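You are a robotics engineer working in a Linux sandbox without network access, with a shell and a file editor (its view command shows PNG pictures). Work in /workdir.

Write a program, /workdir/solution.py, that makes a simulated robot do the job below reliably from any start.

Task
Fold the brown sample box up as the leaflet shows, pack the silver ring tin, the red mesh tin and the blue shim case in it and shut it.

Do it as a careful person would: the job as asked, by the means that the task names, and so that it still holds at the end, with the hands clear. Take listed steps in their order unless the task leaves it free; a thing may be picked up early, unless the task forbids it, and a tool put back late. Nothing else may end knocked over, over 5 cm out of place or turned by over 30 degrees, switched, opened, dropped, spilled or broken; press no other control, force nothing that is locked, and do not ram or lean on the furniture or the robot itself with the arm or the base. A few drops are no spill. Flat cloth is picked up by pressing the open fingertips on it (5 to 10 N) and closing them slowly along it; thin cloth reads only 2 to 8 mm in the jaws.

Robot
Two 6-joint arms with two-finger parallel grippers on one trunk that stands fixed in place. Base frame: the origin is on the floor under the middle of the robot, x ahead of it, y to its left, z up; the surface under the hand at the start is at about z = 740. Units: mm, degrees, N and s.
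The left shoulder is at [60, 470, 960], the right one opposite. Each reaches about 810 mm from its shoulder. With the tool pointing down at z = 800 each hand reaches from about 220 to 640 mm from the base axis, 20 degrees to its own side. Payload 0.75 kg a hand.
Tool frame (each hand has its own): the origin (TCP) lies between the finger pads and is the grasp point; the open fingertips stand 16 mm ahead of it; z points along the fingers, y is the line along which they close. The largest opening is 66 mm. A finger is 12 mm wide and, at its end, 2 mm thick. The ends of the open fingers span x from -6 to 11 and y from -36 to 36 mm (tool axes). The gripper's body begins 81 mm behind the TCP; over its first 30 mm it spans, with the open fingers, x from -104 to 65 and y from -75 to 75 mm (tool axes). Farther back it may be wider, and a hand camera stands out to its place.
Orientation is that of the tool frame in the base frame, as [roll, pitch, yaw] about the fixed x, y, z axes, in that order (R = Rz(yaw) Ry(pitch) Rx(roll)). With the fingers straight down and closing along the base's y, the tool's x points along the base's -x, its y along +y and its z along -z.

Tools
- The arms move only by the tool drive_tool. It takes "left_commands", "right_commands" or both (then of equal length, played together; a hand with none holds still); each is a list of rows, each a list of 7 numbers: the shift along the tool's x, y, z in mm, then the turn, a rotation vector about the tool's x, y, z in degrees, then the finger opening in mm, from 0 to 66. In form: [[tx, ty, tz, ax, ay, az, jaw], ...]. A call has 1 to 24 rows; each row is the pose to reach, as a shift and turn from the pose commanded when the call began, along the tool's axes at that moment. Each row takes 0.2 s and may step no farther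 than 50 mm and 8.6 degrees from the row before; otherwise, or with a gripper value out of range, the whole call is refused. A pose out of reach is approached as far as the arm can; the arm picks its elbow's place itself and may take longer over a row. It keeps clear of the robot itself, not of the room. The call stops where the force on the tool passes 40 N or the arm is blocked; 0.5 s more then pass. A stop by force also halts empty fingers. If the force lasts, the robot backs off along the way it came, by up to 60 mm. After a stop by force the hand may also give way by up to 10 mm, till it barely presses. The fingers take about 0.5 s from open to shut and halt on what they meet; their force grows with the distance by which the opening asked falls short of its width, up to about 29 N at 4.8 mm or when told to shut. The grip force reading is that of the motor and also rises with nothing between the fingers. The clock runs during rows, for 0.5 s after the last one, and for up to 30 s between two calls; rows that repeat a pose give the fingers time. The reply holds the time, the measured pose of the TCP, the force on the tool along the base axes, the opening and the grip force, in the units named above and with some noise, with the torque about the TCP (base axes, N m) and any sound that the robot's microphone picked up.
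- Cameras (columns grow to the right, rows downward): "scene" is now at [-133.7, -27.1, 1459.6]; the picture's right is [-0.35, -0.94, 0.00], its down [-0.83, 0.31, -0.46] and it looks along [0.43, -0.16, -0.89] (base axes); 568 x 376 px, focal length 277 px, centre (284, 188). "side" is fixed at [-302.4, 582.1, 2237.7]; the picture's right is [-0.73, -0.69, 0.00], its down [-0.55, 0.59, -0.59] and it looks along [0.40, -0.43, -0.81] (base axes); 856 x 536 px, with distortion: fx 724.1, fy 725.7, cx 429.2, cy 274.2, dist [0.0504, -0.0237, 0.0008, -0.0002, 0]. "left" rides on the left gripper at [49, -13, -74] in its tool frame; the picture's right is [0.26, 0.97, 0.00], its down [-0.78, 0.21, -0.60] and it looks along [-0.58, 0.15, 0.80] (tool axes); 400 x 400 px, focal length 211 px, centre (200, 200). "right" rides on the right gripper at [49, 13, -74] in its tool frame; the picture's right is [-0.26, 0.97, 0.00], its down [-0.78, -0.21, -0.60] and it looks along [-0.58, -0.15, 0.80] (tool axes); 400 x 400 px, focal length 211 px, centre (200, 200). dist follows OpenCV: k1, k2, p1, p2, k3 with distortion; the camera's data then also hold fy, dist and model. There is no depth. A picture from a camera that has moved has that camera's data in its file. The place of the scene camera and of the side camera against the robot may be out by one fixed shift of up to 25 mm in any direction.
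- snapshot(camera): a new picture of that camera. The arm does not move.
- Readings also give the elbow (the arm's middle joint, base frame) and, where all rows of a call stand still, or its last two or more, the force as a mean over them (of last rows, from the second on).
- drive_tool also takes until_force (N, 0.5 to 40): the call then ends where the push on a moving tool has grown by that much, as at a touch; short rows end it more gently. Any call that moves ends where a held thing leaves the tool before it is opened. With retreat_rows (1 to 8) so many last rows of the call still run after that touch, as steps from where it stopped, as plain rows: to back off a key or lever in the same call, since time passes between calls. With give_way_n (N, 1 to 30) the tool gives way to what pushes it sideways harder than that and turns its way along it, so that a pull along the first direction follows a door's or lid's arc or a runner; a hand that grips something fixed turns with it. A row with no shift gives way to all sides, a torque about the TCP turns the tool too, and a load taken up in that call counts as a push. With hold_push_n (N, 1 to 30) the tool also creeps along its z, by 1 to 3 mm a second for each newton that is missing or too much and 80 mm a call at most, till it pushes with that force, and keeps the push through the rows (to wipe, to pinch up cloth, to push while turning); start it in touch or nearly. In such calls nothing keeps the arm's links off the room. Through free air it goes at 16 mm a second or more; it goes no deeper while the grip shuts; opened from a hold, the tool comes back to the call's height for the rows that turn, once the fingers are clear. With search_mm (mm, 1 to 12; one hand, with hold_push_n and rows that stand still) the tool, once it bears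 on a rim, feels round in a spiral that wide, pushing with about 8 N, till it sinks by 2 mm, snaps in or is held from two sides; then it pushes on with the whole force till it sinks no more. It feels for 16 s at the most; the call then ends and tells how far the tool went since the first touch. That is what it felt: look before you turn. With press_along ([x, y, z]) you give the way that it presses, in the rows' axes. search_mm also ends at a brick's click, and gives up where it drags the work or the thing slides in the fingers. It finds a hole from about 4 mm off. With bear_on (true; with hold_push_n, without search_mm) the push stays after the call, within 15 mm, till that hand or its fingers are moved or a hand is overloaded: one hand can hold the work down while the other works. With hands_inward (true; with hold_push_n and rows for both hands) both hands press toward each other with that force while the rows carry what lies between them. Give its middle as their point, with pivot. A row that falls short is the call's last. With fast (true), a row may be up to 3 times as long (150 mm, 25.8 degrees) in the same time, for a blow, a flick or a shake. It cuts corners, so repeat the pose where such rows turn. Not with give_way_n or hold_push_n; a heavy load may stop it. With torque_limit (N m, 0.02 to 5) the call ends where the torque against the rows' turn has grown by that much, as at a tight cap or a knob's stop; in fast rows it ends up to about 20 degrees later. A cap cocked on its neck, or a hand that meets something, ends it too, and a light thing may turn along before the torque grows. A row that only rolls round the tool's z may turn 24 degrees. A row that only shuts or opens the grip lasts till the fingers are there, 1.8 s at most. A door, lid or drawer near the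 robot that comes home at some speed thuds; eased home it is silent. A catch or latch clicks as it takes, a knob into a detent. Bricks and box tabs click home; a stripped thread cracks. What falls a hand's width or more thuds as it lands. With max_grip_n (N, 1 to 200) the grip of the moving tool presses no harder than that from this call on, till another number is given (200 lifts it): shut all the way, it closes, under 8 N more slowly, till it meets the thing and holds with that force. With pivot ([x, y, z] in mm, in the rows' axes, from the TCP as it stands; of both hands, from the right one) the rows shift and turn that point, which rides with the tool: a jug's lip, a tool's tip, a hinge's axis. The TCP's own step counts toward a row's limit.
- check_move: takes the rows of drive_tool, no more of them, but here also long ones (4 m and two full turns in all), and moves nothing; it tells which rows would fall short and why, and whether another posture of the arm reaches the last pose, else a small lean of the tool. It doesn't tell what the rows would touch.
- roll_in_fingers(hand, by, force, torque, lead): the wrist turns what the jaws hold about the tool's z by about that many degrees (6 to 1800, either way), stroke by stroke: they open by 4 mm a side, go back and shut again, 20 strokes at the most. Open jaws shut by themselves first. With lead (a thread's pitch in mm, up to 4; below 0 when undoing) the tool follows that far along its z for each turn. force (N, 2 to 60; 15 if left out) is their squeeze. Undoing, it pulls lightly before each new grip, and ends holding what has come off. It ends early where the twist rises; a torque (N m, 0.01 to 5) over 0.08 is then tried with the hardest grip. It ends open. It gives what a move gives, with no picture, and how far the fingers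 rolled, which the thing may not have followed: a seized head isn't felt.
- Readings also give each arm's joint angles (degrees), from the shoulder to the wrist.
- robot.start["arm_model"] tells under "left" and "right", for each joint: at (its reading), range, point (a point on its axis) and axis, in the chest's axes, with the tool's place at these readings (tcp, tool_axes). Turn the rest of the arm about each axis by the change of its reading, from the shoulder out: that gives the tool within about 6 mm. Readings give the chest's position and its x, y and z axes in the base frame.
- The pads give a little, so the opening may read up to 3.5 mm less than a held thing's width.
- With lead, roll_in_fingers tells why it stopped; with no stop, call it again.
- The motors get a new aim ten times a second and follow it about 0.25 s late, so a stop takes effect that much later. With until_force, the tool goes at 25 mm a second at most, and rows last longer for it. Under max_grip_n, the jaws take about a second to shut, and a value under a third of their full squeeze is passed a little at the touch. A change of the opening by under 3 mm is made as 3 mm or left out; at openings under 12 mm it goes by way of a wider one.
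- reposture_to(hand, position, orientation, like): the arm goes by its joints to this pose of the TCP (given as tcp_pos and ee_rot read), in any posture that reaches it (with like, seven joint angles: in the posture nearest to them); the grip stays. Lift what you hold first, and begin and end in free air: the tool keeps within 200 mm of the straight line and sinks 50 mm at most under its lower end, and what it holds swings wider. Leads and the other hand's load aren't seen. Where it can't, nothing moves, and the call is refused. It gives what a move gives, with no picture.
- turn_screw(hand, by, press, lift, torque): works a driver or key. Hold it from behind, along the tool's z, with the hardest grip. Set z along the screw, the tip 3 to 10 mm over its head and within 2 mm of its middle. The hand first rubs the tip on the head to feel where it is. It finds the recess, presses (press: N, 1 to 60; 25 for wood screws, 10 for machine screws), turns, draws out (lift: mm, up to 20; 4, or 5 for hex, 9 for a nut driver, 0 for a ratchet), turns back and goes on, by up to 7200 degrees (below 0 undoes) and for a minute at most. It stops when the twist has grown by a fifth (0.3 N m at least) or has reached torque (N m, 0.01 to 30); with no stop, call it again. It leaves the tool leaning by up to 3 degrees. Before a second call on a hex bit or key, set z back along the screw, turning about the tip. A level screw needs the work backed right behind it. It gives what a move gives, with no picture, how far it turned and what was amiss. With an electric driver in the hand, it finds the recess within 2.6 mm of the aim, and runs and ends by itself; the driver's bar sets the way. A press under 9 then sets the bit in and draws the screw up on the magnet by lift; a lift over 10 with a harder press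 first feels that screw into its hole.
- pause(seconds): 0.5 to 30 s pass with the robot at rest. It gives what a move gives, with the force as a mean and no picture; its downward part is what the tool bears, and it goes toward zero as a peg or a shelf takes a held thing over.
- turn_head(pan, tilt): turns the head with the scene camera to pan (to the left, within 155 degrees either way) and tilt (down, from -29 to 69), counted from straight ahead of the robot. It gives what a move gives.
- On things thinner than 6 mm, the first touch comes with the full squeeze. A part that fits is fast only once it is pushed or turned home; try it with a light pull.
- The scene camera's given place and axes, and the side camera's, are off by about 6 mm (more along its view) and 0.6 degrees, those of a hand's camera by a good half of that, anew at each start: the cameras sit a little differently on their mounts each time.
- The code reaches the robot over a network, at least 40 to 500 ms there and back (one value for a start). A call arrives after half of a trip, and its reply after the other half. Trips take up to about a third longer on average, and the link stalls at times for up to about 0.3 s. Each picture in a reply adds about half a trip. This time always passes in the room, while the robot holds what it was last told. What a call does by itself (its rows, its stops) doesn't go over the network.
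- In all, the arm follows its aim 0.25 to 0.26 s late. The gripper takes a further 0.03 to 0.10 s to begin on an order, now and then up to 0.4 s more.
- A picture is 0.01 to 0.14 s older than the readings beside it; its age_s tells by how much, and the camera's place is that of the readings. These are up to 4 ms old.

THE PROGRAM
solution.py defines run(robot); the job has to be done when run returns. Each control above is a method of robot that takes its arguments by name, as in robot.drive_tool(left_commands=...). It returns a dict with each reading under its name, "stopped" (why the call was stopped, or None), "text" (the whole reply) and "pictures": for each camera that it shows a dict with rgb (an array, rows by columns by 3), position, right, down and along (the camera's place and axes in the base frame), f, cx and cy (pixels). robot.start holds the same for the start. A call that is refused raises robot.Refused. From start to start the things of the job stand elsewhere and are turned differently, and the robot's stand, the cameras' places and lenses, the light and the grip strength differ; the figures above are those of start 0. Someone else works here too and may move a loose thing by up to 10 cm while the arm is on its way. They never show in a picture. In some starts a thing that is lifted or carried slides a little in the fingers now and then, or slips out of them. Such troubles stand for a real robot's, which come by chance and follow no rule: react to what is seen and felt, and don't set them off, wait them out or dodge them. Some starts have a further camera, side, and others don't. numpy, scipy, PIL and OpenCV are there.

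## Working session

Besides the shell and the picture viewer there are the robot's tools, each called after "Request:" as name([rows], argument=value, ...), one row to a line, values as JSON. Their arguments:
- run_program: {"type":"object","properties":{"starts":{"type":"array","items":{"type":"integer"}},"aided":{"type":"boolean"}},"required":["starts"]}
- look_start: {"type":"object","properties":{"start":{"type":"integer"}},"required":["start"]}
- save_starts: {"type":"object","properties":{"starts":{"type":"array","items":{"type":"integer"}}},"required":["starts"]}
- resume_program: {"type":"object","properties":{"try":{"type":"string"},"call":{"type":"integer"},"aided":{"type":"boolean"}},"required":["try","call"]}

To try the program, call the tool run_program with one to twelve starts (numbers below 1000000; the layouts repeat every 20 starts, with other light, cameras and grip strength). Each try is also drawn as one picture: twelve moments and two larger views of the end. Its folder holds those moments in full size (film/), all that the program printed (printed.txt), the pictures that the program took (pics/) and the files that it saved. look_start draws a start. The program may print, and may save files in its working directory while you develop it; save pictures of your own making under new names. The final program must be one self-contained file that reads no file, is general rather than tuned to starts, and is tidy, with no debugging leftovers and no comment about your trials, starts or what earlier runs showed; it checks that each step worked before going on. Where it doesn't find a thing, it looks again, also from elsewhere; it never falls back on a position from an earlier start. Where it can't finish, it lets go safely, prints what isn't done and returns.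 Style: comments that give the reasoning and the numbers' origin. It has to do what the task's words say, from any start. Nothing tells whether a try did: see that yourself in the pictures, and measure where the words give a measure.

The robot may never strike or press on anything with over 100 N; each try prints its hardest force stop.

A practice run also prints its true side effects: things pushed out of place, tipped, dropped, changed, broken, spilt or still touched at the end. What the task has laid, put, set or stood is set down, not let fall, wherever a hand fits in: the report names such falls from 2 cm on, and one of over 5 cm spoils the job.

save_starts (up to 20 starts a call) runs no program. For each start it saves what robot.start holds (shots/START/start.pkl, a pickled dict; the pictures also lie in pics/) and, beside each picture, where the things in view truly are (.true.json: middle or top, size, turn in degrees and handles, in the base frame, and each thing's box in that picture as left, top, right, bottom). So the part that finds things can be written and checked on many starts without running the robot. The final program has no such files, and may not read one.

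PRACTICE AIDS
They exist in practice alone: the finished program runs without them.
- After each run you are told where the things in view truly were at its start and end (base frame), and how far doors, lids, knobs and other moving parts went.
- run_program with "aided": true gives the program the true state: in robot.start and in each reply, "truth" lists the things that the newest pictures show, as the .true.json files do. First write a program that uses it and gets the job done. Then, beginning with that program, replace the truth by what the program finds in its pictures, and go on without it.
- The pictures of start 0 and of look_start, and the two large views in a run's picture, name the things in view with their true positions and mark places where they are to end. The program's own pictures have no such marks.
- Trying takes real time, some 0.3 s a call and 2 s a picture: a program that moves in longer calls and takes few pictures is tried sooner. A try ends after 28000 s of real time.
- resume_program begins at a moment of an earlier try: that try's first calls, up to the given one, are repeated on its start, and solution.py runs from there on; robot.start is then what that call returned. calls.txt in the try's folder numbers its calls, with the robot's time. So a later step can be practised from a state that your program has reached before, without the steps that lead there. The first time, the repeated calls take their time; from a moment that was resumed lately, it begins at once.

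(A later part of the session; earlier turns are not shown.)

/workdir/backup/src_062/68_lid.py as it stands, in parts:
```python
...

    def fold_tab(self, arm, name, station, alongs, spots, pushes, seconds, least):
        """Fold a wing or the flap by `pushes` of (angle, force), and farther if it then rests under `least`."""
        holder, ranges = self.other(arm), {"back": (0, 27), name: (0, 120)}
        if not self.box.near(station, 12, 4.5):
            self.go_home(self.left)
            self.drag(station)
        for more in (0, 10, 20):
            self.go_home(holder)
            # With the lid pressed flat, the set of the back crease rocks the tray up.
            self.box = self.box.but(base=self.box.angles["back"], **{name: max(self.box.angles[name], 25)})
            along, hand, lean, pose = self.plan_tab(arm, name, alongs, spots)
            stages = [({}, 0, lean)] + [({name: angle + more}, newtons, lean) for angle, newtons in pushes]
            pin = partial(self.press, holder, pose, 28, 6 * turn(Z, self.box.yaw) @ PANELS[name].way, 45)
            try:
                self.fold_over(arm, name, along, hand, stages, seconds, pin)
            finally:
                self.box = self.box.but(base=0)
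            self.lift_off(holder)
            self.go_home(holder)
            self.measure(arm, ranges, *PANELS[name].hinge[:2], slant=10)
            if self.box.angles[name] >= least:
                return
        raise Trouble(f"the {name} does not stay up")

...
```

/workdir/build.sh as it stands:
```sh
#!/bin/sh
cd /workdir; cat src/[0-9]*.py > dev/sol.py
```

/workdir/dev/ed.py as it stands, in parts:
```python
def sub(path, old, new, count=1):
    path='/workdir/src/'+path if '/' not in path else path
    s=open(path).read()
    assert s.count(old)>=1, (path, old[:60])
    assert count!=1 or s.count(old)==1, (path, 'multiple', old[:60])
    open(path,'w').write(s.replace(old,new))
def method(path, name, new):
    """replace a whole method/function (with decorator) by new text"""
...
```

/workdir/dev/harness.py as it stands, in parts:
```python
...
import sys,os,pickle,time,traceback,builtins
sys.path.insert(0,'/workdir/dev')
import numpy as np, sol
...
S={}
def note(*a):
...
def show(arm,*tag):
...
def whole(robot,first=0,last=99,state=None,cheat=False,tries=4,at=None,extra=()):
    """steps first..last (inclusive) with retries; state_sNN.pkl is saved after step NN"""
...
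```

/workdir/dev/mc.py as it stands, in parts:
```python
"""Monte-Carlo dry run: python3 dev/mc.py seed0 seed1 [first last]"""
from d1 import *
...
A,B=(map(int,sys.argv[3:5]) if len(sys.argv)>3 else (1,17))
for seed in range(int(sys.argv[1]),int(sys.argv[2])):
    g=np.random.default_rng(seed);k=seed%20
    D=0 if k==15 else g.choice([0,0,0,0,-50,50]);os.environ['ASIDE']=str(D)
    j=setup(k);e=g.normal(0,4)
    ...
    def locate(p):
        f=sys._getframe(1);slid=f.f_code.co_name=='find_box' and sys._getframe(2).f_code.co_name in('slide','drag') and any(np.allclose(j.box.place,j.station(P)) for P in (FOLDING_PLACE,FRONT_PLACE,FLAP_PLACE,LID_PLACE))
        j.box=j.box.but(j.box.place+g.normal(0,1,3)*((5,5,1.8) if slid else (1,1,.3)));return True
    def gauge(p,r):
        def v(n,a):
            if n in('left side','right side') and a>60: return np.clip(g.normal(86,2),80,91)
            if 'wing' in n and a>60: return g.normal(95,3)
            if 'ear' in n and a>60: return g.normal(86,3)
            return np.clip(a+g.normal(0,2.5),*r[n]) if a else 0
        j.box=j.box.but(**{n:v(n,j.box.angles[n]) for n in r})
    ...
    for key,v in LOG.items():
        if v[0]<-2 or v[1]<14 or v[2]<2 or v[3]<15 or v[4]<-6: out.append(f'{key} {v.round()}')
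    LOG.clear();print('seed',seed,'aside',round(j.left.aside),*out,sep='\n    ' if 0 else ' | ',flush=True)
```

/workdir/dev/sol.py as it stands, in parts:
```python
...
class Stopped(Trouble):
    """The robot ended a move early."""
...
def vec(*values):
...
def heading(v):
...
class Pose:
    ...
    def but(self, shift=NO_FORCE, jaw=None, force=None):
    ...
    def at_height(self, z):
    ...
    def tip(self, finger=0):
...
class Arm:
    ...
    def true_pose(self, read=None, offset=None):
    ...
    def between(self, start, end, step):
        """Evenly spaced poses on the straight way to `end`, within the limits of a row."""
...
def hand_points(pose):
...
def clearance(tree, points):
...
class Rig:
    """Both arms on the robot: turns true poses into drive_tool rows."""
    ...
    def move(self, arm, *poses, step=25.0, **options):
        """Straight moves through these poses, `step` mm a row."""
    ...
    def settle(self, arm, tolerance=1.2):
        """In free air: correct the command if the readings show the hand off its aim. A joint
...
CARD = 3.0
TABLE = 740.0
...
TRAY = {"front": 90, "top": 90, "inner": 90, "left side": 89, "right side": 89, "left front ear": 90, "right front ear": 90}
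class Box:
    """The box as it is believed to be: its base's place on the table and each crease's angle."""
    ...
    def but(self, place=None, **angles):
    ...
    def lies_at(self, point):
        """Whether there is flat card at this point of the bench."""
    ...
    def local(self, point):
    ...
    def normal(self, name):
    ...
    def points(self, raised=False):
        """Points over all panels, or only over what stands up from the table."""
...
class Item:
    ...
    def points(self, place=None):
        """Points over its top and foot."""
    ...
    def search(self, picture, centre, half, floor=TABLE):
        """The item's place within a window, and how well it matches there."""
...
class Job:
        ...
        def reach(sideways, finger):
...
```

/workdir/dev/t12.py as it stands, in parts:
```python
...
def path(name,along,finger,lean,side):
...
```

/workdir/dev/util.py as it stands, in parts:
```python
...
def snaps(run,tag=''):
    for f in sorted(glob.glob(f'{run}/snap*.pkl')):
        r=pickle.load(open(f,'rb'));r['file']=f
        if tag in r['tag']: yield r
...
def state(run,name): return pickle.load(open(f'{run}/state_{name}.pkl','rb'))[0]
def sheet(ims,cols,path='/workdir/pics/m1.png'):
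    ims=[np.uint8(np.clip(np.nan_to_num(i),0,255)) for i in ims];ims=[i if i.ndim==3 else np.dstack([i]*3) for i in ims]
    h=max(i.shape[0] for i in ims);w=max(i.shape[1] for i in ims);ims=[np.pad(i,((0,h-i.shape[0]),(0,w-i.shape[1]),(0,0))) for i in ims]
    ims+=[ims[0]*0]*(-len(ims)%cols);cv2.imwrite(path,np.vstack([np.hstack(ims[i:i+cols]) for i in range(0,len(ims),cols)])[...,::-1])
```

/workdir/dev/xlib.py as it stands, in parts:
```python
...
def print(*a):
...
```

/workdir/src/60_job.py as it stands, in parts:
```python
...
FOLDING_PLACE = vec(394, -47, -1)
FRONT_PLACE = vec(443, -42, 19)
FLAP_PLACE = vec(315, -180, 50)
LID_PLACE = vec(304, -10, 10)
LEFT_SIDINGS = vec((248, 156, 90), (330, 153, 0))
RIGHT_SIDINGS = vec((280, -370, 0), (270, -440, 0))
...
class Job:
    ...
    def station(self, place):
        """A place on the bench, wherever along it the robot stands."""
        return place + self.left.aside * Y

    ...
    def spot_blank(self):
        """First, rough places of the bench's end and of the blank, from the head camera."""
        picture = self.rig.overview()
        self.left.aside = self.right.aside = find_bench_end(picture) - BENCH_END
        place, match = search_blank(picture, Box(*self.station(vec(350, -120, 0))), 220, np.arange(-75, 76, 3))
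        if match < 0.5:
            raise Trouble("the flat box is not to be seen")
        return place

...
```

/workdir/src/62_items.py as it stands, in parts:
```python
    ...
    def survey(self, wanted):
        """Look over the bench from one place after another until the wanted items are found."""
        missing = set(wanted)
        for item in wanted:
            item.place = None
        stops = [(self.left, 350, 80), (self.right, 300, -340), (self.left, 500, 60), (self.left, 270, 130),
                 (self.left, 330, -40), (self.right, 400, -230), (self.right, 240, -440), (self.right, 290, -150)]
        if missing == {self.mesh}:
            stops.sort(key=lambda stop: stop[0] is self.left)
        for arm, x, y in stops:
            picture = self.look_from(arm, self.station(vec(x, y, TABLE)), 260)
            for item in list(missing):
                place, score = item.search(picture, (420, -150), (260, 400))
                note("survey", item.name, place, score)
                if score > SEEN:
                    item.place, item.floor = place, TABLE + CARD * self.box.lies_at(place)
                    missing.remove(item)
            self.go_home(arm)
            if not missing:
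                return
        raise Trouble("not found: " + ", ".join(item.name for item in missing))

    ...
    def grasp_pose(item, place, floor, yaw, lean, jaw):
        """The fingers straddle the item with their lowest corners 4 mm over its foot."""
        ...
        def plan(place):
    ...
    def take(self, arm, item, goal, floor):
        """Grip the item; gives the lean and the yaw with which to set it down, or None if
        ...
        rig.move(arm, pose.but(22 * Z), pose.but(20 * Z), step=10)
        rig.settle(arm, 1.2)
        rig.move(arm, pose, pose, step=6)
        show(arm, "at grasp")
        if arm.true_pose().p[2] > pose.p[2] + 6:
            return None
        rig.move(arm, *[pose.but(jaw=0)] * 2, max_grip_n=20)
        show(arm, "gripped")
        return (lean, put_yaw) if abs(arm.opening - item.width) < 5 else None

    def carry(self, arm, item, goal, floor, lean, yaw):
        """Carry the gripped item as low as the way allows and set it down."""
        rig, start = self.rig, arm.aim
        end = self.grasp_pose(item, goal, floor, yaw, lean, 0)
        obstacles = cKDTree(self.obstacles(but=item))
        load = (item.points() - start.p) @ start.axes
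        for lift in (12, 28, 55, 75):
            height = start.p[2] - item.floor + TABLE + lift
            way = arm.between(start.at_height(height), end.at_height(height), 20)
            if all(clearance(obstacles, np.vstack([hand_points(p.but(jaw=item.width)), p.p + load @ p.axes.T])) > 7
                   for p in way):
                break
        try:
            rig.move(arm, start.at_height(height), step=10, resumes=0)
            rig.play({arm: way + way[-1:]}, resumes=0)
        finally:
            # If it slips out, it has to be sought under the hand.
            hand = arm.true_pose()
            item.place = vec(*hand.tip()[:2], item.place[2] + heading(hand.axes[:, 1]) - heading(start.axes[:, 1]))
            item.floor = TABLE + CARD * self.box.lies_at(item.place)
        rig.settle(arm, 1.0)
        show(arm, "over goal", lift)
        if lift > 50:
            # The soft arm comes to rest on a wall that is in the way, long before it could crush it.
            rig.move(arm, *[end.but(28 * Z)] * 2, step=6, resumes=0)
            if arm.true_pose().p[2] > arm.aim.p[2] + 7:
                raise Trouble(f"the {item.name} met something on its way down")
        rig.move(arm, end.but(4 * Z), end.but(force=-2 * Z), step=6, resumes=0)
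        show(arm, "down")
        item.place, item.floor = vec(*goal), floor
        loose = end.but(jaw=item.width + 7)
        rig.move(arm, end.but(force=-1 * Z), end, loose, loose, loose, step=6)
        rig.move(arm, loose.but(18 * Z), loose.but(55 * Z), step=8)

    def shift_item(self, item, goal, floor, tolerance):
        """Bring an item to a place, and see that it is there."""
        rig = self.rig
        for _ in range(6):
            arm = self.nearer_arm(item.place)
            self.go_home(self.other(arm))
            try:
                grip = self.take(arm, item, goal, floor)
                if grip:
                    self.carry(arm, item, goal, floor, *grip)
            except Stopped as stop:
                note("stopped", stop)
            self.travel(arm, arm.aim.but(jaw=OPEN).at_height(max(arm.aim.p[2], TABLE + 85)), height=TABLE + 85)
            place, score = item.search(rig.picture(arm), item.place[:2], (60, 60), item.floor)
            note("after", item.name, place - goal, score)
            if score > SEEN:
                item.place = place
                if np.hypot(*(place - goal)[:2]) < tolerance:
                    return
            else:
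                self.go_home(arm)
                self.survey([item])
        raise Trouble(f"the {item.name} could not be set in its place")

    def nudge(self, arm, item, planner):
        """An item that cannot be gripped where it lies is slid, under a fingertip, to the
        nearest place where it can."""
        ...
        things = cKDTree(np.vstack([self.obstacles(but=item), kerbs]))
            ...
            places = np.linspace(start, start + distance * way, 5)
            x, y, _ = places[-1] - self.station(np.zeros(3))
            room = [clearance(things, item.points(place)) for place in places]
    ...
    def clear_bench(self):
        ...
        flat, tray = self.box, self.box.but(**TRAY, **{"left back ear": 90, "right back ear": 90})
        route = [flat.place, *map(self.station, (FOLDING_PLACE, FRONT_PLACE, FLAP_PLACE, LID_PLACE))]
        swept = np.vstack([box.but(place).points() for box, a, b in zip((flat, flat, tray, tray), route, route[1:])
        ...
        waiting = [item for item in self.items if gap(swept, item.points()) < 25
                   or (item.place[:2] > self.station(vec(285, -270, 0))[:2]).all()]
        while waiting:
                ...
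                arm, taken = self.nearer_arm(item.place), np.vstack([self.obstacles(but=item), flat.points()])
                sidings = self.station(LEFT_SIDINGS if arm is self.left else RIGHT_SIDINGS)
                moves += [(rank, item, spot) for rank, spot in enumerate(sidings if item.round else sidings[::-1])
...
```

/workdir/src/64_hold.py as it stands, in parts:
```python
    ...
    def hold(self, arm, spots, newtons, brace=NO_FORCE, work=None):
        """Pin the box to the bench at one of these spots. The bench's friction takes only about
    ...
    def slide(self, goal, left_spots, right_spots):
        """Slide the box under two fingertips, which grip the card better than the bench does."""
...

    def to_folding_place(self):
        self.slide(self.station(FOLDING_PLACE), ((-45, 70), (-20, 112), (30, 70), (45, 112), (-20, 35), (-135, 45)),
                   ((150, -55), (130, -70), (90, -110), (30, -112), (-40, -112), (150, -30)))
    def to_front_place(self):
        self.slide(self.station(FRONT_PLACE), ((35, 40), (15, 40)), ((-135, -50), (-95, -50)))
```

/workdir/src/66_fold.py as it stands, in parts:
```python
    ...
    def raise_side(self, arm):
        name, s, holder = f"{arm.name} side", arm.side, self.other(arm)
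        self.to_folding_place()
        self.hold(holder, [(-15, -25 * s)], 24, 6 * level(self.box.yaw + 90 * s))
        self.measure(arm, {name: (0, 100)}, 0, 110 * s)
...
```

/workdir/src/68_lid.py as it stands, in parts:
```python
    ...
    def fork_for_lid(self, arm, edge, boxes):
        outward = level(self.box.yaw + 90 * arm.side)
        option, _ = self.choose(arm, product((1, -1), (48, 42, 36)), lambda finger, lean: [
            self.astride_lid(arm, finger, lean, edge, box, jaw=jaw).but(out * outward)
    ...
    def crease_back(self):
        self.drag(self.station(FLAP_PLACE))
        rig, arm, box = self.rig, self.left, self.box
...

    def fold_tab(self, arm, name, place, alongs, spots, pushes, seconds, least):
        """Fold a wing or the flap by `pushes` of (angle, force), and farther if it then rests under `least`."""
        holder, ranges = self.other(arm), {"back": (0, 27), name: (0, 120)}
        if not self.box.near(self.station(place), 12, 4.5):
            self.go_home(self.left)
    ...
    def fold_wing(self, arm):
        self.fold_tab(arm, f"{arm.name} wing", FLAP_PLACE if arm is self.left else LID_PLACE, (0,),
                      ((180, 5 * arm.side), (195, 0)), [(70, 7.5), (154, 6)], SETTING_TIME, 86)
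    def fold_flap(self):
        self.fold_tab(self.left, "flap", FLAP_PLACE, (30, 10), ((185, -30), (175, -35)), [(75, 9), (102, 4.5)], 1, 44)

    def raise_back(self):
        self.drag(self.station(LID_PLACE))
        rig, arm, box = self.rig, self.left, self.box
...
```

```bash
cd /workdir && cat > /tmp/e.py <<'E'
import sys; sys.path.insert(0,'/workdir/dev')
from ed import *
method('60_job.py','station','''
    def station(self, place, share=0.5):
        """A place on the bench. Where the robot stands farther along it, the place goes
        partly with the bench, for room, and partly with the robot, for reach."""
        return place + share * self.left.aside * Y
''')
sub('60_job.py','self.station(vec(350, -120, 0))','self.station(vec(350, -120, 0), 1)')
sub('62_items.py','self.station(vec(x, y, TABLE)), 260','self.station(vec(x, y, TABLE), 1), 260')
sub('62_items.py','self.station(np.zeros(3))','self.left.aside * Y')
sub('62_items.py','self.station(LEFT_SIDINGS if arm is self.left else RIGHT_SIDINGS)','self.station(LEFT_SIDINGS, 1) if arm is self.left else self.station(RIGHT_SIDINGS)')
sub('62_items.py','route = [flat.place, *map(self.station, (FOLDING_PLACE, FRONT_PLACE, FLAP_PLACE, LID_PLACE))]','route = [flat.place, self.station(FOLDING_PLACE, 1), *map(self.station, (FRONT_PLACE, FLAP_PLACE, LID_PLACE))]')
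sub('64_hold.py','''    def to_folding_place(self):
        self.slide(self.station(FOLDING_PLACE),''','''    def to_folding_place(self, share=0.5):
        self.slide(self.station(FOLDING_PLACE, share),''')
sub('66_fold.py','''        self.to_folding_place()
        self.hold(holder, [(-15, -25 * s)]''','''        self.to_folding_place(1)
        self.hold(holder, [(-15, -25 * s)]''')
sub('dev/mc.py'.join(['/workdir/','']),'''for P in (FOLDING_PLACE,FRONT_PLACE,FLAP_PLACE,LID_PLACE))''','''or np.allclose(j.box.place,j.station(P,1)) for P in (FOLDING_PLACE,FRONT_PLACE,FLAP_PLACE,LID_PLACE))''')
sub('/workdir/dev/mc.py','''    out=[]
''','''    out=[]
    if A>1:
        j.ring.place,j.case.place=j.station(LEFT_SIDINGS,1);j.box=Box(*j.station(FOLDING_PLACE,1)+g.normal(0,1,3)*(4,4,1.5))
    if A>3: j.box=j.box.but(**{f'{s} side':86 for s in('left','right')},**{f'{s} {e} ear':-15 for s in('left','right') for e in('front','back')})
    if A>7: j.box=j.box.but(**{f'{s} {e} ear':86 for s in('left','right') for e in('front','back')})
    if A>8: j.box=j.box.but(j.station(FRONT_PLACE),**TRAY)
    if A>11: j.box=j.box.but(j.station(FLAP_PLACE),back=14,flap=55,**{'left wing':95})
''')
sub('/workdir/dev/mc.py','''g.choice([0,0,0,0,-50,50])''','''g.choice(eval(os.environ.get('SET','[0,0,0,0,-50,50]')))''')
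sub('/workdir/dev/mc.py','''for seed in range(''','''exec(os.environ.get('X',''))
for seed in range(''')
sub('/workdir/dev/mc.py',"""print('seed',seed,'aside',round(j.left.aside),*out,sep='\\n    ' if 0 else ' | ',flush=True)""","""print(f'seed {seed} aside {j.left.aside:.0f}',*out,sep=' | ',flush=True)""")
sub('/workdir/dev/mc.py',"v[2]<2 or","v[2]<0.5 or")
E
python3 /tmp/e.py; ./build.sh; export SET='[-50,50,-50,0]'; (python3 dev/mc.py 100 124 4 8 > /tmp/o0 2>&1 & X='LID_PLACE[:]=(312,-10,11)' python3 dev/mc.py 100 130 12 17 > /tmp/o1 2>&1 & wait); cat /tmp/o0 /tmp/o1 | cut -c1-330
```

```text
seed 100 aside 1
seed 101 aside 42 | FAIL the right back ear: the right hand has no room to work ['fold_ear', 'swing_ear', 'choose'] [408.  -25.2  -1.9]
seed 102 aside 59 | FAIL the right back ear: the right hand has no room to work ['fold_ear', 'swing_ear', 'choose'] [389.6 -15.9   0.3]
seed 103 aside -55 | fold_ear:right front ear>swing_ear:right front ear r [ 4. 26. 54. 72. -8.]
seed 104 aside -48
seed 105 aside 55 | FAIL the right back ear: the right hand has no room to work ['fold_ear', 'swing_ear', 'choose'] [391.7 -26.4   1.5] | fold_ear:left front ear>swing_ear:left front ear l [12. 56. 51. 70. -9.]
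seed 106 aside -49
seed 107 aside -58
seed 108 aside -50
seed 109 aside -46
seed 110 aside -49
seed 111 aside 47 | fold_ear:right front ear>swing_ear:right front ear r [ 9. 45. 54. 72. -8.] | fold_ear:right back ear>swing_ear:right back ear r [ 16.  61.  45.  58. -10.]
seed 112 aside -46
seed 113 aside 52 | fold_ear:right back ear>swing_ear:right back ear r [ 12.  38.  34.  51. -12.]
seed 114 aside -49
seed 115 aside -46
seed 116 aside -50
seed 117 aside -46
seed 118 aside 52 | fold_ear:right back ear>swing_ear:right back ear r [12. 56. 45. 58. -7.]
seed 119 aside 57 | FAIL the right back ear: the right hand has no room to work ['fold_ear', 'swing_ear', 'choose'] [393.9 -28.   -2.4]
seed 120 aside 54 | FAIL the right back ear: the right hand has no room to work ['fold_ear', 'swing_ear', 'choose'] [382.2 -25.3  -0.9]
seed 121 aside 48 | FAIL the right back ear: the right hand has no room to work ['fold_ear', 'swing_ear', 'choose'] [395.  -19.6  -1.2]
seed 122 aside -2
seed 123 aside -51
seed 100 aside 1
seed 101 aside 42
seed 102 aside 59
seed 103 aside -55 | FAIL the back wall: the left hand has no room to work ['raise_back', 'fork_for_lid', 'choose'] [308.4 -37.8  11.9]
seed 104 aside -48
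seed 105 aside 55
seed 106 aside -49 | raise_back>travel l [ 24. 210.  58.  64.  -6.]
seed 107 aside -58
seed 108 aside -50
seed 109 aside -46
seed 110 aside -49
seed 111 aside 47
seed 112 aside -46 | FAIL shutting the lid: the lid does not stay shut ['shut'] [308.7 -24.8  14.4]
seed 113 aside 52
seed 114 aside -49
seed 115 aside -46
seed 116 aside -50
seed 117 aside -46
seed 118 aside 52
seed 119 aside 57
seed 120 aside 54
seed 121 aside 48 | FAIL shutting the lid: the lid does not stay shut ['shut'] [322.2  10.1   7.1]
seed 122 aside -2
seed 123 aside -51
seed 124 aside -2
seed 125 aside 39 | raise_back>grip_tray r [ 22. 254.  60.  38.  -7.] | raise_back>release_tray r [ 22. 214.  60.  38.  -7.]
seed 126 aside 50
seed 127 aside -57
seed 128 aside -56 | FAIL the back wall: the left hand has no room to work ['raise_back', 'fork_for_lid', 'choose'] [310.1 -30.4  10.9]
seed 129 aside -57
```

```bash
cd /workdir && sed -i 's/def station(self, place, share=0.5)/def station(self, place, share=0.7)/; s/^LID_PLACE = vec(304, -10, 10)/LID_PLACE = vec(311, -10, 11)/' src/60_job.py && sed -i 's/def to_folding_place(self, share=0.5)/def to_folding_place(self, share=0.7)/' src/64_hold.py && ./build.sh && sed -i 's/return np.clip(a+g.normal(0,2.5),\*r\[n\]) if a else 0/return np.clip(a+g.normal(0,2.5 if a<85 else 1),*r[n]) if a else 0/' dev/mc.py; export SET='[-50,50,-50,0]'; (python3 dev/mc.py 100 130 4 8 > /tmp/o0 2>&1 & python3 dev/mc.py 100 130 9 17 > /tmp/o1 2>&1 & wait); cat /tmp/o0 /tmp/o1 | grep '|' | cut -c1-330; for d in runs/06[23]_*; do grep "gauge" $d/log.txt | tail -1; done
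```

```text
seed 102 aside 59 | fold_ear:right back ear>swing_ear:right back ear r [15. 55. 34. 51. -6.]
seed 105 aside 55 | FAIL the right back ear: the right hand has no room to work ['fold_ear', 'swing_ear', 'choose'] [391.7 -15.4   1.5] | fold_ear:left front ear>swing_ear:left front ear l [11. 57. 51. 70. -9.]
seed 108 aside -50 | FAIL the left back ear: the left hand has no room to work ['fold_ear', 'swing_ear', 'choose'] [403.5 -91.9  -3.7]
seed 111 aside 47 | fold_ear:right front ear>swing_ear:right front ear r [10. 44. 54. 72. -8.]
seed 113 aside 52 | FAIL the right back ear: the right hand has no room to work ['fold_ear', 'swing_ear', 'choose'] [399.3 -12.6  -3.2]
seed 119 aside 57 | FAIL the right back ear: the right hand has no room to work ['fold_ear', 'swing_ear', 'choose'] [393.9 -16.6  -2.4]
seed 120 aside 54 | fold_ear:right back ear>swing_ear:right back ear r [11. 58. 34. 51. -9.]
seed 125 aside 39 | fold_ear:right front ear>swing_ear:right front ear r [12. 43. 54. 72. -7.]
seed 128 aside -56 | FAIL the left back ear: the left hand has no room to work ['fold_ear', 'swing_ear', 'choose'] [397.7 -93.6  -1.4]
seed 103 aside -55 | FAIL the back wall's crease: the lid does not stand off the bench ['crease_back'] [ 311.  -221.1   51. ]
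seed 108 aside -50 | shut l [ 15.  37.   6.  96. -10.] | shut>lift_off l [27. 38.  6. 96. -9.]
seed 116 aside -50 | raise_back>travel l [ 21. 218.  60.  51.  -9.]
seed 126 aside 50 | fold_wing>fold_tab:right wing>drag>travel r [ 13.  35.  70. 114.  -6.]
seed 127 aside -57 | raise_back>travel l [ 21. 218.  57.  51.  -7.]
[484] gauge {'back': (88, 88, 87.1), 'lid': (90, 92, 93.7)} 
[522] gauge {'back': (88, 89, 87.1), 'lid': (90, 92, 93.3)} 
[492] gauge {'back': (88, 88, 87.2), 'lid': (90, 94, 94.8)} 
[484] gauge {'back': (88, 89, 87.1), 'lid': (90, 92, 93.3)} 
[603] gauge {'back': (88, 90, 87.8), 'lid': (90, 95, 95.1)} 
[481] gauge {'back': (88, 89, 87.1), 'lid': (90, 91, 92.9)} 
[488] gauge {'back': (88, 89, 87.0), 'lid': (90, 92, 92.8)} 
[138] gauge {'left side': (85, 84, 88.0)} 
[490] gauge {'back': (88, 89, 87.0), 'lid': (90, 91, 92.5)} 
[152] gauge {'left side': (85, 88, 87.4)} 
[476] gauge {'back': (88, 88, 87.1), 'lid': (90, 92, 93.9)} 
[468] gauge {'back': (88, 90, 87.7), 'lid': (90, 92, 94.7)} 
```

```bash
cd /workdir && cat > /tmp/e.py <<'E'
import sys,re; sys.path.insert(0,'/workdir/dev')
from ed import *
method('60_job.py','station','''
    def on_bench(self, place):
        """A place that goes with the bench, wherever along it the robot stands."""
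        return place + self.left.aside * Y

    def station(self, name):
        place, follows = STATIONS[name]
        return vec(*place) + np.clip(self.left.aside, *follows) * Y
''')
s=open('/workdir/src/60_job.py').read()
s=re.sub(r'FOLDING_PLACE = .*\nFRONT_PLACE = .*\nFLAP_PLACE = .*\nLID_PLACE = .*\n','''# The arms reach the card only in a narrow band between the robot's plate, the cart and the
# leaflet, so the box is slid to a station for each group of folds: x, y and heading of its base,
# and how far that may go along with the bench before a hand runs out of reach.
STATIONS = {"sides": ((394, -47, -1), (-60, 60)), "ears": ((394, -47, -1), (-25, 48)),
            "front": ((443, -42, 19), (-25, 35)), "flap": ((315, -180, 50), (-25, 35)),
            "lid": ((311, -10, 11), (-40, 35))}
''',s);open('/workdir/src/60_job.py','w').write(s)
sub('60_job.py','self.station(vec(350, -120, 0), 1)','self.on_bench(vec(350, -120, 0))')
sub('62_items.py','self.station(vec(x, y, TABLE), 1), 260','self.on_bench(vec(x, y, TABLE)), 260')
sub('62_items.py','self.station(LEFT_SIDINGS, 1) if arm is self.left else self.station(RIGHT_SIDINGS)','self.on_bench(LEFT_SIDINGS) if arm is self.left else RIGHT_SIDINGS')
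sub('62_items.py','[flat.place, self.station(FOLDING_PLACE, 1), *map(self.station, (FRONT_PLACE, FLAP_PLACE, LID_PLACE))]','[flat.place, *map(self.station, ("sides", "front", "flap", "lid"))]')
sub('62_items.py','(item.place[:2] > self.station(vec(285, -270, 0))[:2]).all()','(item.place[:2] > self.on_bench(vec(285, -270, 0))[:2]).all()')
sub('64_hold.py','''    def to_folding_place(self, share=0.7):
        self.slide(self.station(FOLDING_PLACE, share),''','''    def to_folding_place(self, station):
        self.slide(self.station(station),''')
sub('64_hold.py','self.station(FRONT_PLACE)','self.station("front")')
sub('66_fold.py','self.to_folding_place(1)','self.to_folding_place("sides")')
sub('66_fold.py','self.to_folding_place()','self.to_folding_place("ears")')
sub('68_lid.py','self.station(FLAP_PLACE)','self.station("flap")')
sub('68_lid.py','self.station(LID_PLACE)','self.station("lid")')
sub('68_lid.py','FLAP_PLACE if arm is self.left else LID_PLACE','"flap" if arm is self.left else "lid"')
sub('68_lid.py','"flap", FLAP_PLACE,','"flap", "flap",')
sub('68_lid.py','self.station(place)','self.station(station)',0)
sub('68_lid.py','def fold_tab(self, arm, name, place,','def fold_tab(self, arm, name, station,')
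sub('68_lid.py','product((1, -1), (48, 42, 36))','product((1, -1), (48, 42, 36, 30))')
m='/workdir/dev/mc.py'
sub(m,'or np.allclose(j.box.place,j.station(P,1)) for P in (FOLDING_PLACE,FRONT_PLACE,FLAP_PLACE,LID_PLACE))','for P in STATIONS)')
sub(m,'j.station(LEFT_SIDINGS,1)','j.on_bench(LEFT_SIDINGS)');sub(m,'j.station(FOLDING_PLACE,1)','j.station("sides")');sub(m,'FRONT_PLACE','"front"');sub(m,'FLAP_PLACE','"flap"')
sub(m,'g.normal(0,2.5 if a<85 else 1)','g.normal(0,2.5 if 20<a<85 else 1)')
E
python3 /tmp/e.py; ./build.sh; grep -n "_PLACE" src/*; export SET='[-50,50,-50,0]'; (python3 dev/mc.py 100 130 4 8 > /tmp/o0 2>&1 & python3 dev/mc.py 100 130 9 17 > /tmp/o1 2>&1 & wait); cat /tmp/o0 /tmp/o1 | grep -v 'aside -\?[0-9]*$' | cut -c1-330
```

```text
seed 103 aside -55 | fold_ear:right front ear>swing_ear:right front ear r [ 4. 26. 54. 72. -8.]
seed 108 aside -50 | fold_ear:left front ear>swing_ear:left front ear l [19. 53. 52. 70. -6.]
seed 125 aside 39 | fold_ear:right front ear>swing_ear:right front ear r [12. 43. 54. 72. -7.]
seed 108 aside -50 | shut l [ 13.  37.   6.  96. -10.] | shut>lift_off l [27. 38.  6. 96. -9.]
seed 126 aside 50 | fold_wing>fold_tab:right wing>drag>travel r [ 13.  35.  70. 114.  -6.]
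```

```bash
cd /workdir && cp -r src backup/src_064 && python3 - <<'E'
import glob,re
for d in sorted(glob.glob('runs/05[89]_*')+glob.glob('runs/06*')):
    out=[]
    for l in open(d+'/log.txt'):
        m=re.search(r'(hover|after) (\w+).*\[\s*(\S+)\s+(\S+)\s+(\S+?)\s*\] (\S+)$',l)
        if m and (max(abs(float(m[3])),abs(float(m[4])))>(14 if m[1]=='hover' else 4.5) or float(m[6])<0.4): out.append(l.strip()[:90])
        if 'stopped' in l or 'left the tool' in l: out.append(l.strip()[:130])
        m=re.search(r'locate \[\s*(\S+)\s+(\S+)\s+(\S+?)\s*\]',l)
    print(d,*out,sep='\n    ')
E
```

```text
runs/058_start0
    [277]   !! drive_tool ['stopped in row 2 (right hand): the held thing left the tool; the commanded pose is now the measured one']
    [306]   !! drive_tool ['stopped in row 23 (left hand): the held thing left the tool; the commanded pose is now the measured one']
runs/059_start1
    [293]   !! drive_tool ['stopped in row 5 (right hand): the held thing left the tool; the commanded pose is now the measured one']
    [296]   !! drive_tool ['stopped in row 2 (right hand): the held thing left the tool; the commanded pose is now the measured one']
runs/059_start2
    [270]   !! drive_tool ['stopped in row 5 (right hand): the held thing left the tool; the commanded pose is now the measured one']
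    [273]   !! drive_tool ['stopped in row 2 (right hand): the held thing left the tool; the commanded pose is now the measured one']
    [426] hover red mesh tin None [ 23.5 -38.5   0. ] 0.95
runs/059_start3
    [267]   !! drive_tool ['stopped in row 3 (right hand): the held thing left the tool; the commanded pose is now the measured one']
runs/059_start4
runs/059_start5
    [281]   !! drive_tool ['stopped in row 5 (right hand): the held thing left the tool; the commanded pose is now the measured one']
    [284]   !! drive_tool ['stopped in row 2 (right hand): the held thing left the tool; the commanded pose is now the measured one']
runs/059_start6
    [306]   !! drive_tool ['stopped in row 3 (right hand): the held thing left the tool; the commanded pose is now the measured one']
runs/060_start10
    [315]   !! drive_tool ['stopped in row 2 (right hand): the held thing left the tool; the commanded pose is now the measured one']
    [317]   !! drive_tool ['stopped in row 4 (right hand): the held thing left the tool; the commanded pose is now the measured one']
runs/060_start11
runs/060_start4
runs/060_start7
    [333]   !! drive_tool ['stopped in row 3 (right hand): the held thing left the tool; the commanded pose is now the measured one']
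    [364]   !! drive_tool ['stopped in row 23 (left hand): the held thing left the tool; the commanded pose is now the measured one']
runs/060_start8
    [336]   !! drive_tool ['stopped in row 2 (right hand): the held thing left the tool; the commanded pose is now the measured one']
    [337]   !! drive_tool ['stopped in row 1 (right hand): the held thing left the tool; the commanded pose is now the measured one']
runs/060_start9
    [364]   !! drive_tool ['stopped in row 21 (left hand): the held thing left the tool; the commanded pose is now the measured one']
runs/061_start10
    [315]   !! drive_tool ['stopped in row 3 (right hand): the held thing left the tool; the commanded pose is now the measured one']
runs/062_start11
    [279]   !! drive_tool ['stopped in row 5 (right hand): the held thing left the tool; the commanded pose is now the measured one']
    [280]   !! drive_tool ['stopped in row 1 (right hand): the held thing left the tool; the commanded pose is now the measured one']
runs/062_start12
    [53] hover silver ring tin (20, -30, -45) [ 41.  -16.5   0. ] 0.8
    [55] hover silver ring tin (10, -60, -30) [ 46. -20.   0.] 0.84
    [324]   !! drive_tool ['stopped in row 3 (right hand): the held thing left the tool; the commanded pose is now the measured one']
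runs/062_start13
    [287]   !! drive_tool ['stopped in row 2 (right hand): the held thing left the tool; the commanded pose is now the measured one']
    [421] hover red mesh tin (20, 30, 60) [ 36.5 -28.    0. ] 0.0
    [423] after red mesh tin [  47.3 -305.1   -9.9] 0.76
runs/062_start14
    [283]   !! drive_tool ['stopped in row 5 (right hand): the held thing left the tool; the commanded pose is now the measured one']
    [286]   !! drive_tool ['stopped in row 2 (right hand): the held thing left the tool; the commanded pose is now the measured one']
runs/062_start15
    [407]   !! drive_tool ['stopped in row 2 (right hand): the held thing left the tool; the commanded pose is now the measured one']
runs/062_start4
    [281]   !! drive_tool ['stopped in row 2 (right hand): the held thing left the tool; the commanded pose is now the measured one']
runs/063_start15
    [48] hover silver ring tin (10, -60, -30) [  8.5 -26.5   0. ] 0.0
    [50] after silver ring tin [ -30.  -112.4  -90. ] -0.0
runs/063_start16
runs/063_start17
    [288]   !! drive_tool ['stopped in row 5 (right hand): the held thing left the tool; the commanded pose is now the measured one']
    [291]   !! drive_tool ['stopped in row 2 (right hand): the held thing left the tool; the commanded pose is now the measured one']
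runs/063_start18
runs/063_start19
    [284]   !! drive_tool ['stopped in row 3 (right hand): the held thing left the tool; the commanded pose is now the measured one']
runs/063_start23
    [270]   !! drive_tool ['stopped in row 4 (right hand): the held thing left the tool; the commanded pose is now the measured one']
    [272]   !! drive_tool ['stopped in row 4 (right hand): the held thing left the tool; the commanded pose is now the measured one']
```

```bash
cd /workdir && cat > /tmp/e.py <<'E'
import sys,re; sys.path.insert(0,'/workdir/dev')
from ed import *
method('62_items.py','carry','''
    def carry(self, arm, item, goal, floor, lean, yaw):
        """Carry the gripped item as low as the way allows, so that a slip does it no harm, and
        set it down. Tells whether it was still in the fingers then."""
        rig, start, origin = self.rig, arm.aim, (item.place, item.floor)
        end = self.grasp_pose(item, goal, floor, yaw, lean, 0)
        obstacles = cKDTree(self.obstacles(but=item))
        load = (item.points() - start.p) @ start.axes
        for lift in (12, 28, 55, 75):       # over flat card, the other items, the box's walls
            height = start.p[2] - item.floor + TABLE + lift
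            way = arm.between(start.at_height(height), end.at_height(height), 20)
            if all(clearance(obstacles, np.vstack([hand_points(p.but(jaw=item.width)), p.p + load @ p.axes.T])) > 7
                   for p in way):
                break
        try:
            rig.move(arm, start.at_height(height), step=10, resumes=0)
            rig.play({arm: way + way[-1:]}, resumes=0)
            rig.settle(arm, 1.0)
            show(arm, "over goal", lift)
            if lift > 50:
                # The soft arm comes to rest on a wall that is in the way, long before it could crush it.
                rig.move(arm, *[end.but(28 * Z)] * 2, step=6, resumes=0)
                if arm.true_pose().p[2] > arm.aim.p[2] + 7:
                    rig.move(arm, *way[::-1], start.at_height(height), start.but(28 * Z), resumes=0)
                    end, (goal, floor) = start, origin
            rig.move(arm, end.but(4 * Z), end.but(force=-2 * Z), step=6, resumes=0)
        finally:
            # If it slips out, it has to be sought under the hand.
            hand = arm.true_pose()
            item.place = vec(*hand.tip()[:2], item.place[2] + heading(hand.axes[:, 1]) - heading(start.axes[:, 1]))
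            item.floor = TABLE + CARD * self.box.lies_at(item.place)
        show(arm, "down")
        held, item.place, item.floor = self.holds(arm, item), vec(*goal), floor
        loose = end.but(jaw=item.width + 7)
        rig.move(arm, end.but(force=-1 * Z), end, loose, loose, loose, step=6)
        rig.move(arm, loose.but(18 * Z), loose.but(55 * Z), step=8)
        return held

    @staticmethod
    def holds(arm, item):
        """The pads give, so the opening reads up to 3.5 mm under the width."""
        return abs(arm.opening - item.width) < 5
''')
sub('62_items.py','if abs(arm.opening - item.width) < 5 else None','if self.holds(arm, item) else None')
sub('62_items.py','''            try:
                grip = self.take(arm, item, goal, floor)
                if grip:
                    self.carry(arm, item, goal, floor, *grip)
            except Stopped as stop:
                note("stopped", stop)
''','''            set_down = False
            with suppress(Stopped):
                grip = self.take(arm, item, goal, floor)
                set_down = grip and self.carry(arm, item, goal, floor, *grip)
''')
sub('62_items.py','''                if np.hypot(*(place - goal)[:2]) < tolerance:''','''                if set_down and np.hypot(*(place - goal)[:2]) < tolerance:''')
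sub('62_items.py','note("after", item.name, place - goal, score)','note("after", set_down, item.name, place - goal, score)')
sub('64_hold.py','((-135, -50), (-95, -50)))','((-135, -50), (-95, -50), (-30, -45)))')
E
python3 /tmp/e.py; ./build.sh; cat >> dev/harness.py <<'E'
def slips(plan):
    """emulate slips: plan = list of (fraction of the level way, or None) per carry"""
    old=Rig.play;plan=list(plan)
    def play(rig,paths,resumes=5,**o):
        if sys._getframe(1).f_code.co_name=='carry' and plan:
            f=plan.pop(0)
            if f is not None:
                (arm,path),=paths.items();k=max(1,int(f*len(path)));j=S['job']
                old(rig,{arm:path[:k]});old(rig,{arm:[path[k-1].but(jaw=min(66,arm.opening+12))]*3});old(rig,{arm:[path[k-1]]*3})
                note('SLIP at',j.box.local(arm.true_pose().tip()),[(t['centre'],t.get('tilt')) for n,t in S['P'].T.items() if n in [i.name for i in j.items]])
                raise Stopped('slip')
        return old(rig,paths,resumes,**o)
    Rig.play=play
E
grep "saved s13" runs/063_start19/log.txt runs/063_start17/log.txt | cut -c1-90; awk '/###### 14 /,/###### 17 /' runs/063_start19/log.txt | cut -c1-130
cat > solution.py <<'E'
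import sys; sys.path.insert(0,'/workdir/dev')
from harness import *
def run(robot):
    slips([0.45,None,0.7,None,0.5,None]); whole(robot,14,16,state='/workdir/runs/063_start19/state_s13.pkl',tries=3)
E
```

```text
runs/063_start19/log.txt:[388] === saved s13 call 388 t 1197.6 T[301, -4, 741] 11 t0 back=
runs/063_start17/log.txt:[399] === saved s13 call 399 t 1206.5 T[306, -1, 741] 10 t0 back=
[388] ###### 14 packing the silver ring tin
[390] locate [ 0.2 -0.4 -0.2] [302.3  -4.5  10.7] 0.97 119 T[301, -4, 741] 11 t0 back=46 flap=64 front=89 inner=90 lbe=86 lfe=90? 
[392] hover silver ring tin (20, 0, -45) [0. 0. 0.] 0.88
[395] at grasp l tip [-24.5 167.6   6.2] err [ 1.2 -1.1  0.5] F [-3.   3.5  2.9] jaw 66.0 T[301, -4, 741] 11 t0 back=46 flap=64? f
[396] gripped l tip [-25.1 167.4   6.1] err [ 0.7 -1.4  0.4] F [-4.5  4.1  2.4] jaw 53.1 T[301, -4, 741] 11 t0 back=46 flap=64? fr
[398] over goal 55 l tip [-14.3  48.8  60.9] err [-0.3 -0.6  0.1] F [-4.2 11.6  0.6] jaw 53.1 T[301, -4, 741] 11 t0 back=46 flap=6
[400] down l tip [-13.7  50.4   8.7] err [0.3 1.  0. ] F [-1.1  3.3  6.5] jaw 53.1 T[301, -4, 741] 11 t0 back=46 flap=64? front=89
[404] after silver ring tin [ -0.5   2.  -10.7] 0.89
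[404] === saved s14 call 404 t 1224.5 T[301, -4, 741] 11 t0 back=46 flap=64? front=89 inner=90 lbe=86 lfe=90 ls=89 lw=94 rbe=87 rf
[404] ###### 15 packing the red mesh tin
[407] locate [-1.1 -0.7  0. ] [301.2  -5.2  10.7] 0.98 118 T[301, -4, 741] 11 t0 back=46 flap=64 front=89 inner=90 lbe=86? lfe=90?
[409] hover red mesh tin (20, 30, 60) [0.  0.5 0. ] 0.86
[412] at grasp r tip [ -99.  -355.2    5.2] err [ 0.4  0.2 -0.5] F [-4.  -2.3  3.3] jaw 61.7 T[301, -4, 741] 11 t0 back=46 flap=64
[413] gripped r tip [ -98.2 -354.6    4.8] err [ 1.1  0.8 -0.9] F [-2.6 -0.5  2.2] jaw 44.6 T[301, -4, 741] 11 t0 back=46 flap=64 
[416] over goal 55 r tip [-16.9 -52.1  60.9] err [0.2 0.2 0.2] F [-5.  -3.9  1.3] jaw 44.6 T[301, -4, 741] 11 t0 back=46 flap=64? 
[418] down r tip [-17.5 -53.4   7.6] err [-0.4 -1.2 -1.1] F [-1.9 -1.7  4.8] jaw 44.6 T[301, -4, 741] 11 t0 back=46 flap=64? front
[422] after red mesh tin [ -1.   -2.5 -10.7] 0.83
[422] === saved s15 call 422 t 1259.4 T[301, -4, 741] 11 t0 back=46 flap=64? front=89 inner=90 lbe=86 lfe=90 ls=89 lw=94? rbe=87 r
[422] ###### 16 packing the blue shim case
[425] locate [1.3 0.4 0.1] [302.5  -4.8  10.8] 0.96 115 T[301, -4, 741] 11 t0 back=46 flap=64 front=89 inner=90 lbe=86 lfe=90? ls=
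[427] hover blue shim case (0, np.float64(-90.0), np.float64(-79.2015613279347)) [0. 0. 0.] 0.93
[429] at grasp l tip [ 54.7 152.7   3.4] err [-0.3  1.  -0.6] F [-0.4 -1.4  1.5] jaw 56.1 T[301, -4, 741] 11 t0 back=46 flap=64 fr
[430] gripped l tip [ 55.4 153.7   3.2] err [ 0.5  1.9 -0.8] F [-0.5  2.   4.1] jaw 39.3 T[301, -4, 741] 11 t0 back=46 flap=64 fro
[433] over goal 55 l tip [29.8 -7.8 59.4] err [-0.2 -0.8  0.4] F [-3.8 11.6  0.3] jaw 39.3 T[301, -4, 741] 11 t0 back=46 flap=64? 
[435] down l tip [28.3 -6.3  6.1] err [-1.7  0.7 -0.9] F [0.  1.3 4.5] jaw 39.3 T[301, -4, 741] 11 t0 back=46 flap=64? front=89 in
[439] after blue shim case [-2.  -2.   0.7] 0.87
[439] === saved s16 call 439 t 1291.2 T[301, -4, 741] 11 t0 back=46 flap=64? front=89 inner=90 lbe=86 lfe=90? ls=89 lw=94? rbe=87 
[439] ###### 17 shutting the lid
```

```bash
cd /workdir && sed -i 's/0.7,None/0.9,None/' solution.py && cat solution.py
```

```text
import sys; sys.path.insert(0,'/workdir/dev')
from harness import *
def run(robot):
    slips([0.45,None,0.9,None,0.5,None]); whole(robot,14,16,state='/workdir/runs/063_start19/state_s13.pkl',tries=3)
```

Request:
resume_program(try="runs/063_start19", call=388, aided=true)

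```text
start 19: the program ran to its end; ended at 1277 s after 38 calls; force stops 0; side effects: none; picture: runs/064_start19/film.png
truly, at the start (base frame, mm): brown sample box middle [379.0, -114.0, 741.0], turned -92.0 degrees; silver ring tin middle [316.0, 52.0, 749.0], turned -119.0 degrees; brown sample box inside top [381.0, -114.0, 743.0], turned -92.0 degrees; red mesh tin middle [270.0, -371.0, 749.0], turned -110.0 degrees; blue shim case middle [537.0, 42.0, 749.0], turned -113.0 degrees; brown sample box left front ear middle [291.0, 3.0, 741.0], turned to -0.0 degrees (shut 90.0, open 0.0); brown sample box left side middle [384.0, -1.0, 741.0], turned to 0.0 degrees (shut 90.0, open 0.0); brown sample box right back ear middle [464.0, -230.0, 741.0], turned to 0.0 degrees (shut 90.0, open 0.0); brown sample box right side middle [374.0, -227.0, 741.0], turned to 0.0 degrees (shut 90.0, open 0.0); brown sample box front wall middle [288.0, -110.0, 741.0], turned to -0.0 degrees (shut 90.0, open 0.0); brown sample box wall top middle [264.0, -109.0, 741.0], turned to -0.0 degrees (shut 90.0, open 0.0); brown sample box inner wall middle [239.0, -108.0, 741.0], turned to 0.0 degrees (shut 90.0, open 0.0); sample box leaflet middle [555.0, -554.0, 873.0], turned -80.0 degrees; brown sample box right front ear middle [282.0, -223.0, 741.0], turned to -0.0 degrees (shut 90.0, open 0.0); brown sample box right lid wing middle [554.0, -224.0, 741.0], turned to 0.0 degrees (shut 90.0, open 0.0); brown sample box left back ear middle [474.0, -5.0, 741.0], turned to 0.0 degrees (shut 90.0, open 0.0)
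truly, at the end (base frame, mm): 
truly, parts that move: brown sample box left front ear turns from 90 (shut) to 0 (open) degrees: -0 at the start, -32.5 to 139.5 on the way, 89.5 at the end; brown sample box left side turns from 90 (shut) to 0 (open) degrees: 0 at the start, 0 to 147.6 on the way, 89.3 at the end; brown sample box right back ear turns from 90 (shut) to 0 (open) degrees: 0 at the start, -28 to 148.1 on the way, 86.9 at the end; brown sample box right side turns from 90 (shut) to 0 (open) degrees: 0 at the start, 0 to 146.6 on the way, 89.7 at the end; brown sample box front wall turns from 90 (shut) to 0 (open) degrees: -0 at the start, -0.1 to 91.7 on the way, 89.3 at the end; brown sample box wall top turns from 90 (shut) to 0 (open) degrees: -0 at the start, -0.1 to 98 on the way, 89.6 at the end; brown sample box inner wall turns from 90 (shut) to 0 (open) degrees: 0 at the start, 0 to 107.9 on the way, 89.5 at the end; brown sample box right front ear turns from 90 (shut) to 0 (open) degrees: -0 at the start, -28 to 139.1 on the way, 89.5 at the end
pack: not found: silver ring tin
```

```bash
cd /workdir && cut -c1-150 runs/064_start19/log.txt | head -40; cat > /tmp/a.py <<'E'
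import pickle,sys,glob
sys.path.insert(0,'/workdir/dev')
from harness import *
out=[]
for f in sorted(glob.glob(sys.argv[1]+'/snap*.pkl'))[int(sys.argv[2]):int(sys.argv[3])]:
    s=pickle.load(open(f,'rb'));im=np.ascontiguousarray(s['shot']['rgb']);cv2.putText(im,f[-8:-4],(2,20),0,0.6,(255,255,0),2);out.append(im)
    print(f[-8:-4],{k:(v.get('centre'),v.get('tilt')) for k,v in s['T'].items() if k.split()[-1] in('tin','case') and s['age'][k]==s['n']})
cv2.imwrite('pics/m1.png',np.hstack(out)[...,::-1])
E
cp /tmp/a.py dev/snaps.py; python3 dev/snaps.py runs/064_start19 1 5
```

```text
[388] ###### 14 packing the silver ring tin
[390] locate [ 0.6 -0.6 -0.1] [302.6  -4.7  10.8] 0.98 119 T[301, -4, 741] 11 t0 back=46 flap=64 front=89 inner=90 lbe=86 lfe=90 ls=89 lw=94 rbe=87? r
[392] hover silver ring tin (20, 0, -45) [-0.5  0.   0. ] 0.88
[394] at grasp l tip [-25.9 169.6   5.9] err [0.2 0.5 0.2] F [ 0.3 -0.3  3.8] jaw 66.0 T[301, -4, 741] 11 t0 back=46 flap=64? front=89 inner=90 lbe=86
[395] gripped l tip [-26.4 170.1   4.9] err [-0.3  1.  -0.8] F [-1.3  2.   4.1] jaw 53.1 T[301, -4, 741] 11 t0 back=46 flap=64? front=89 inner=90 lbe=
[399] SLIP at [-21.9 118.4  61.3] [([258.0, 108.0, 805.0], 0), ([270.0, -371.0, 749.0], 0), ([326.0, 155.0, 749.0], 0)]
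[401] after False silver ring tin [ 37.6  70.5 -10.8] -0.0
[404] survey silver ring tin [328.  141.5   0. ] 0.19
[407] survey silver ring tin [329. 169.   0.] -0.0
[410] survey silver ring tin [ 336.5 -477.5    0. ] 0.01
[413] survey silver ring tin [328. 142.   0.] 0.0
[416] survey silver ring tin [189.5 -20.    0. ] 0.0
[419] survey silver ring tin [329.5 167.5   0. ] 0.05
[422] survey silver ring tin [330. 174.   0.] -0.0
[425] survey silver ring tin [328. 166.   0.] 0.0
[426] TROUBLE pack not found: silver ring tin T[301, -4, 741] 11 t0 back=46? flap=64? front=89? inner=90? lbe=86? lfe=90? ls=89? lw=94? rbe=87? rfe=90
[426] Traceback (most recent call last):
  File "/workdir/dev/harness.py", line 63, in play
    if callable(st): st(j);save(st.__name__.strip('<>'))
                     ~~^^^
  File "/workdir/dev/harness.py", line 85, in f
    name,step,*args=j.steps()[k];note('######',k,name);j.persist(step,*args,tries=tries)
                                                       ~~~~~~~~~^^^^^^^^^^^^^^^^^^^^^^^^
  File "/workdir/dev/sol.py", line 1091, in persist
    return step(*arguments)
  File "/workdir/dev/sol.py", line 1420, in pack
    self.go_home(self.other(self.nearer_arm(item.place)))
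                            ~~~~~~~~~~~~~~~^^^^^^^^^^^^
  File "/workdir/dev/sol.py", line 1200, in nearer_arm
    return self.left if point[1] > -60 else self.right
                        ~~~~~^^^
TypeError: 'NoneType' object is not subscriptable

[426] T[301, -4, 741] 11 t0 back=46? flap=64? front=89? inner=90? lbe=86? lfe=90? ls=89? lw=94? rbe=87? rfe=90? rs=90? rw=94? top=90?
0392 {'silver ring tin': ([245.0, 157.0, 749.0], 0), 'red mesh tin': ([270.0, -371.0, 749.0], 0), 'blue shim case': ([326.0, 155.0, 749.0], 0)}
0401 {}
0404 {}
0407 {}
```

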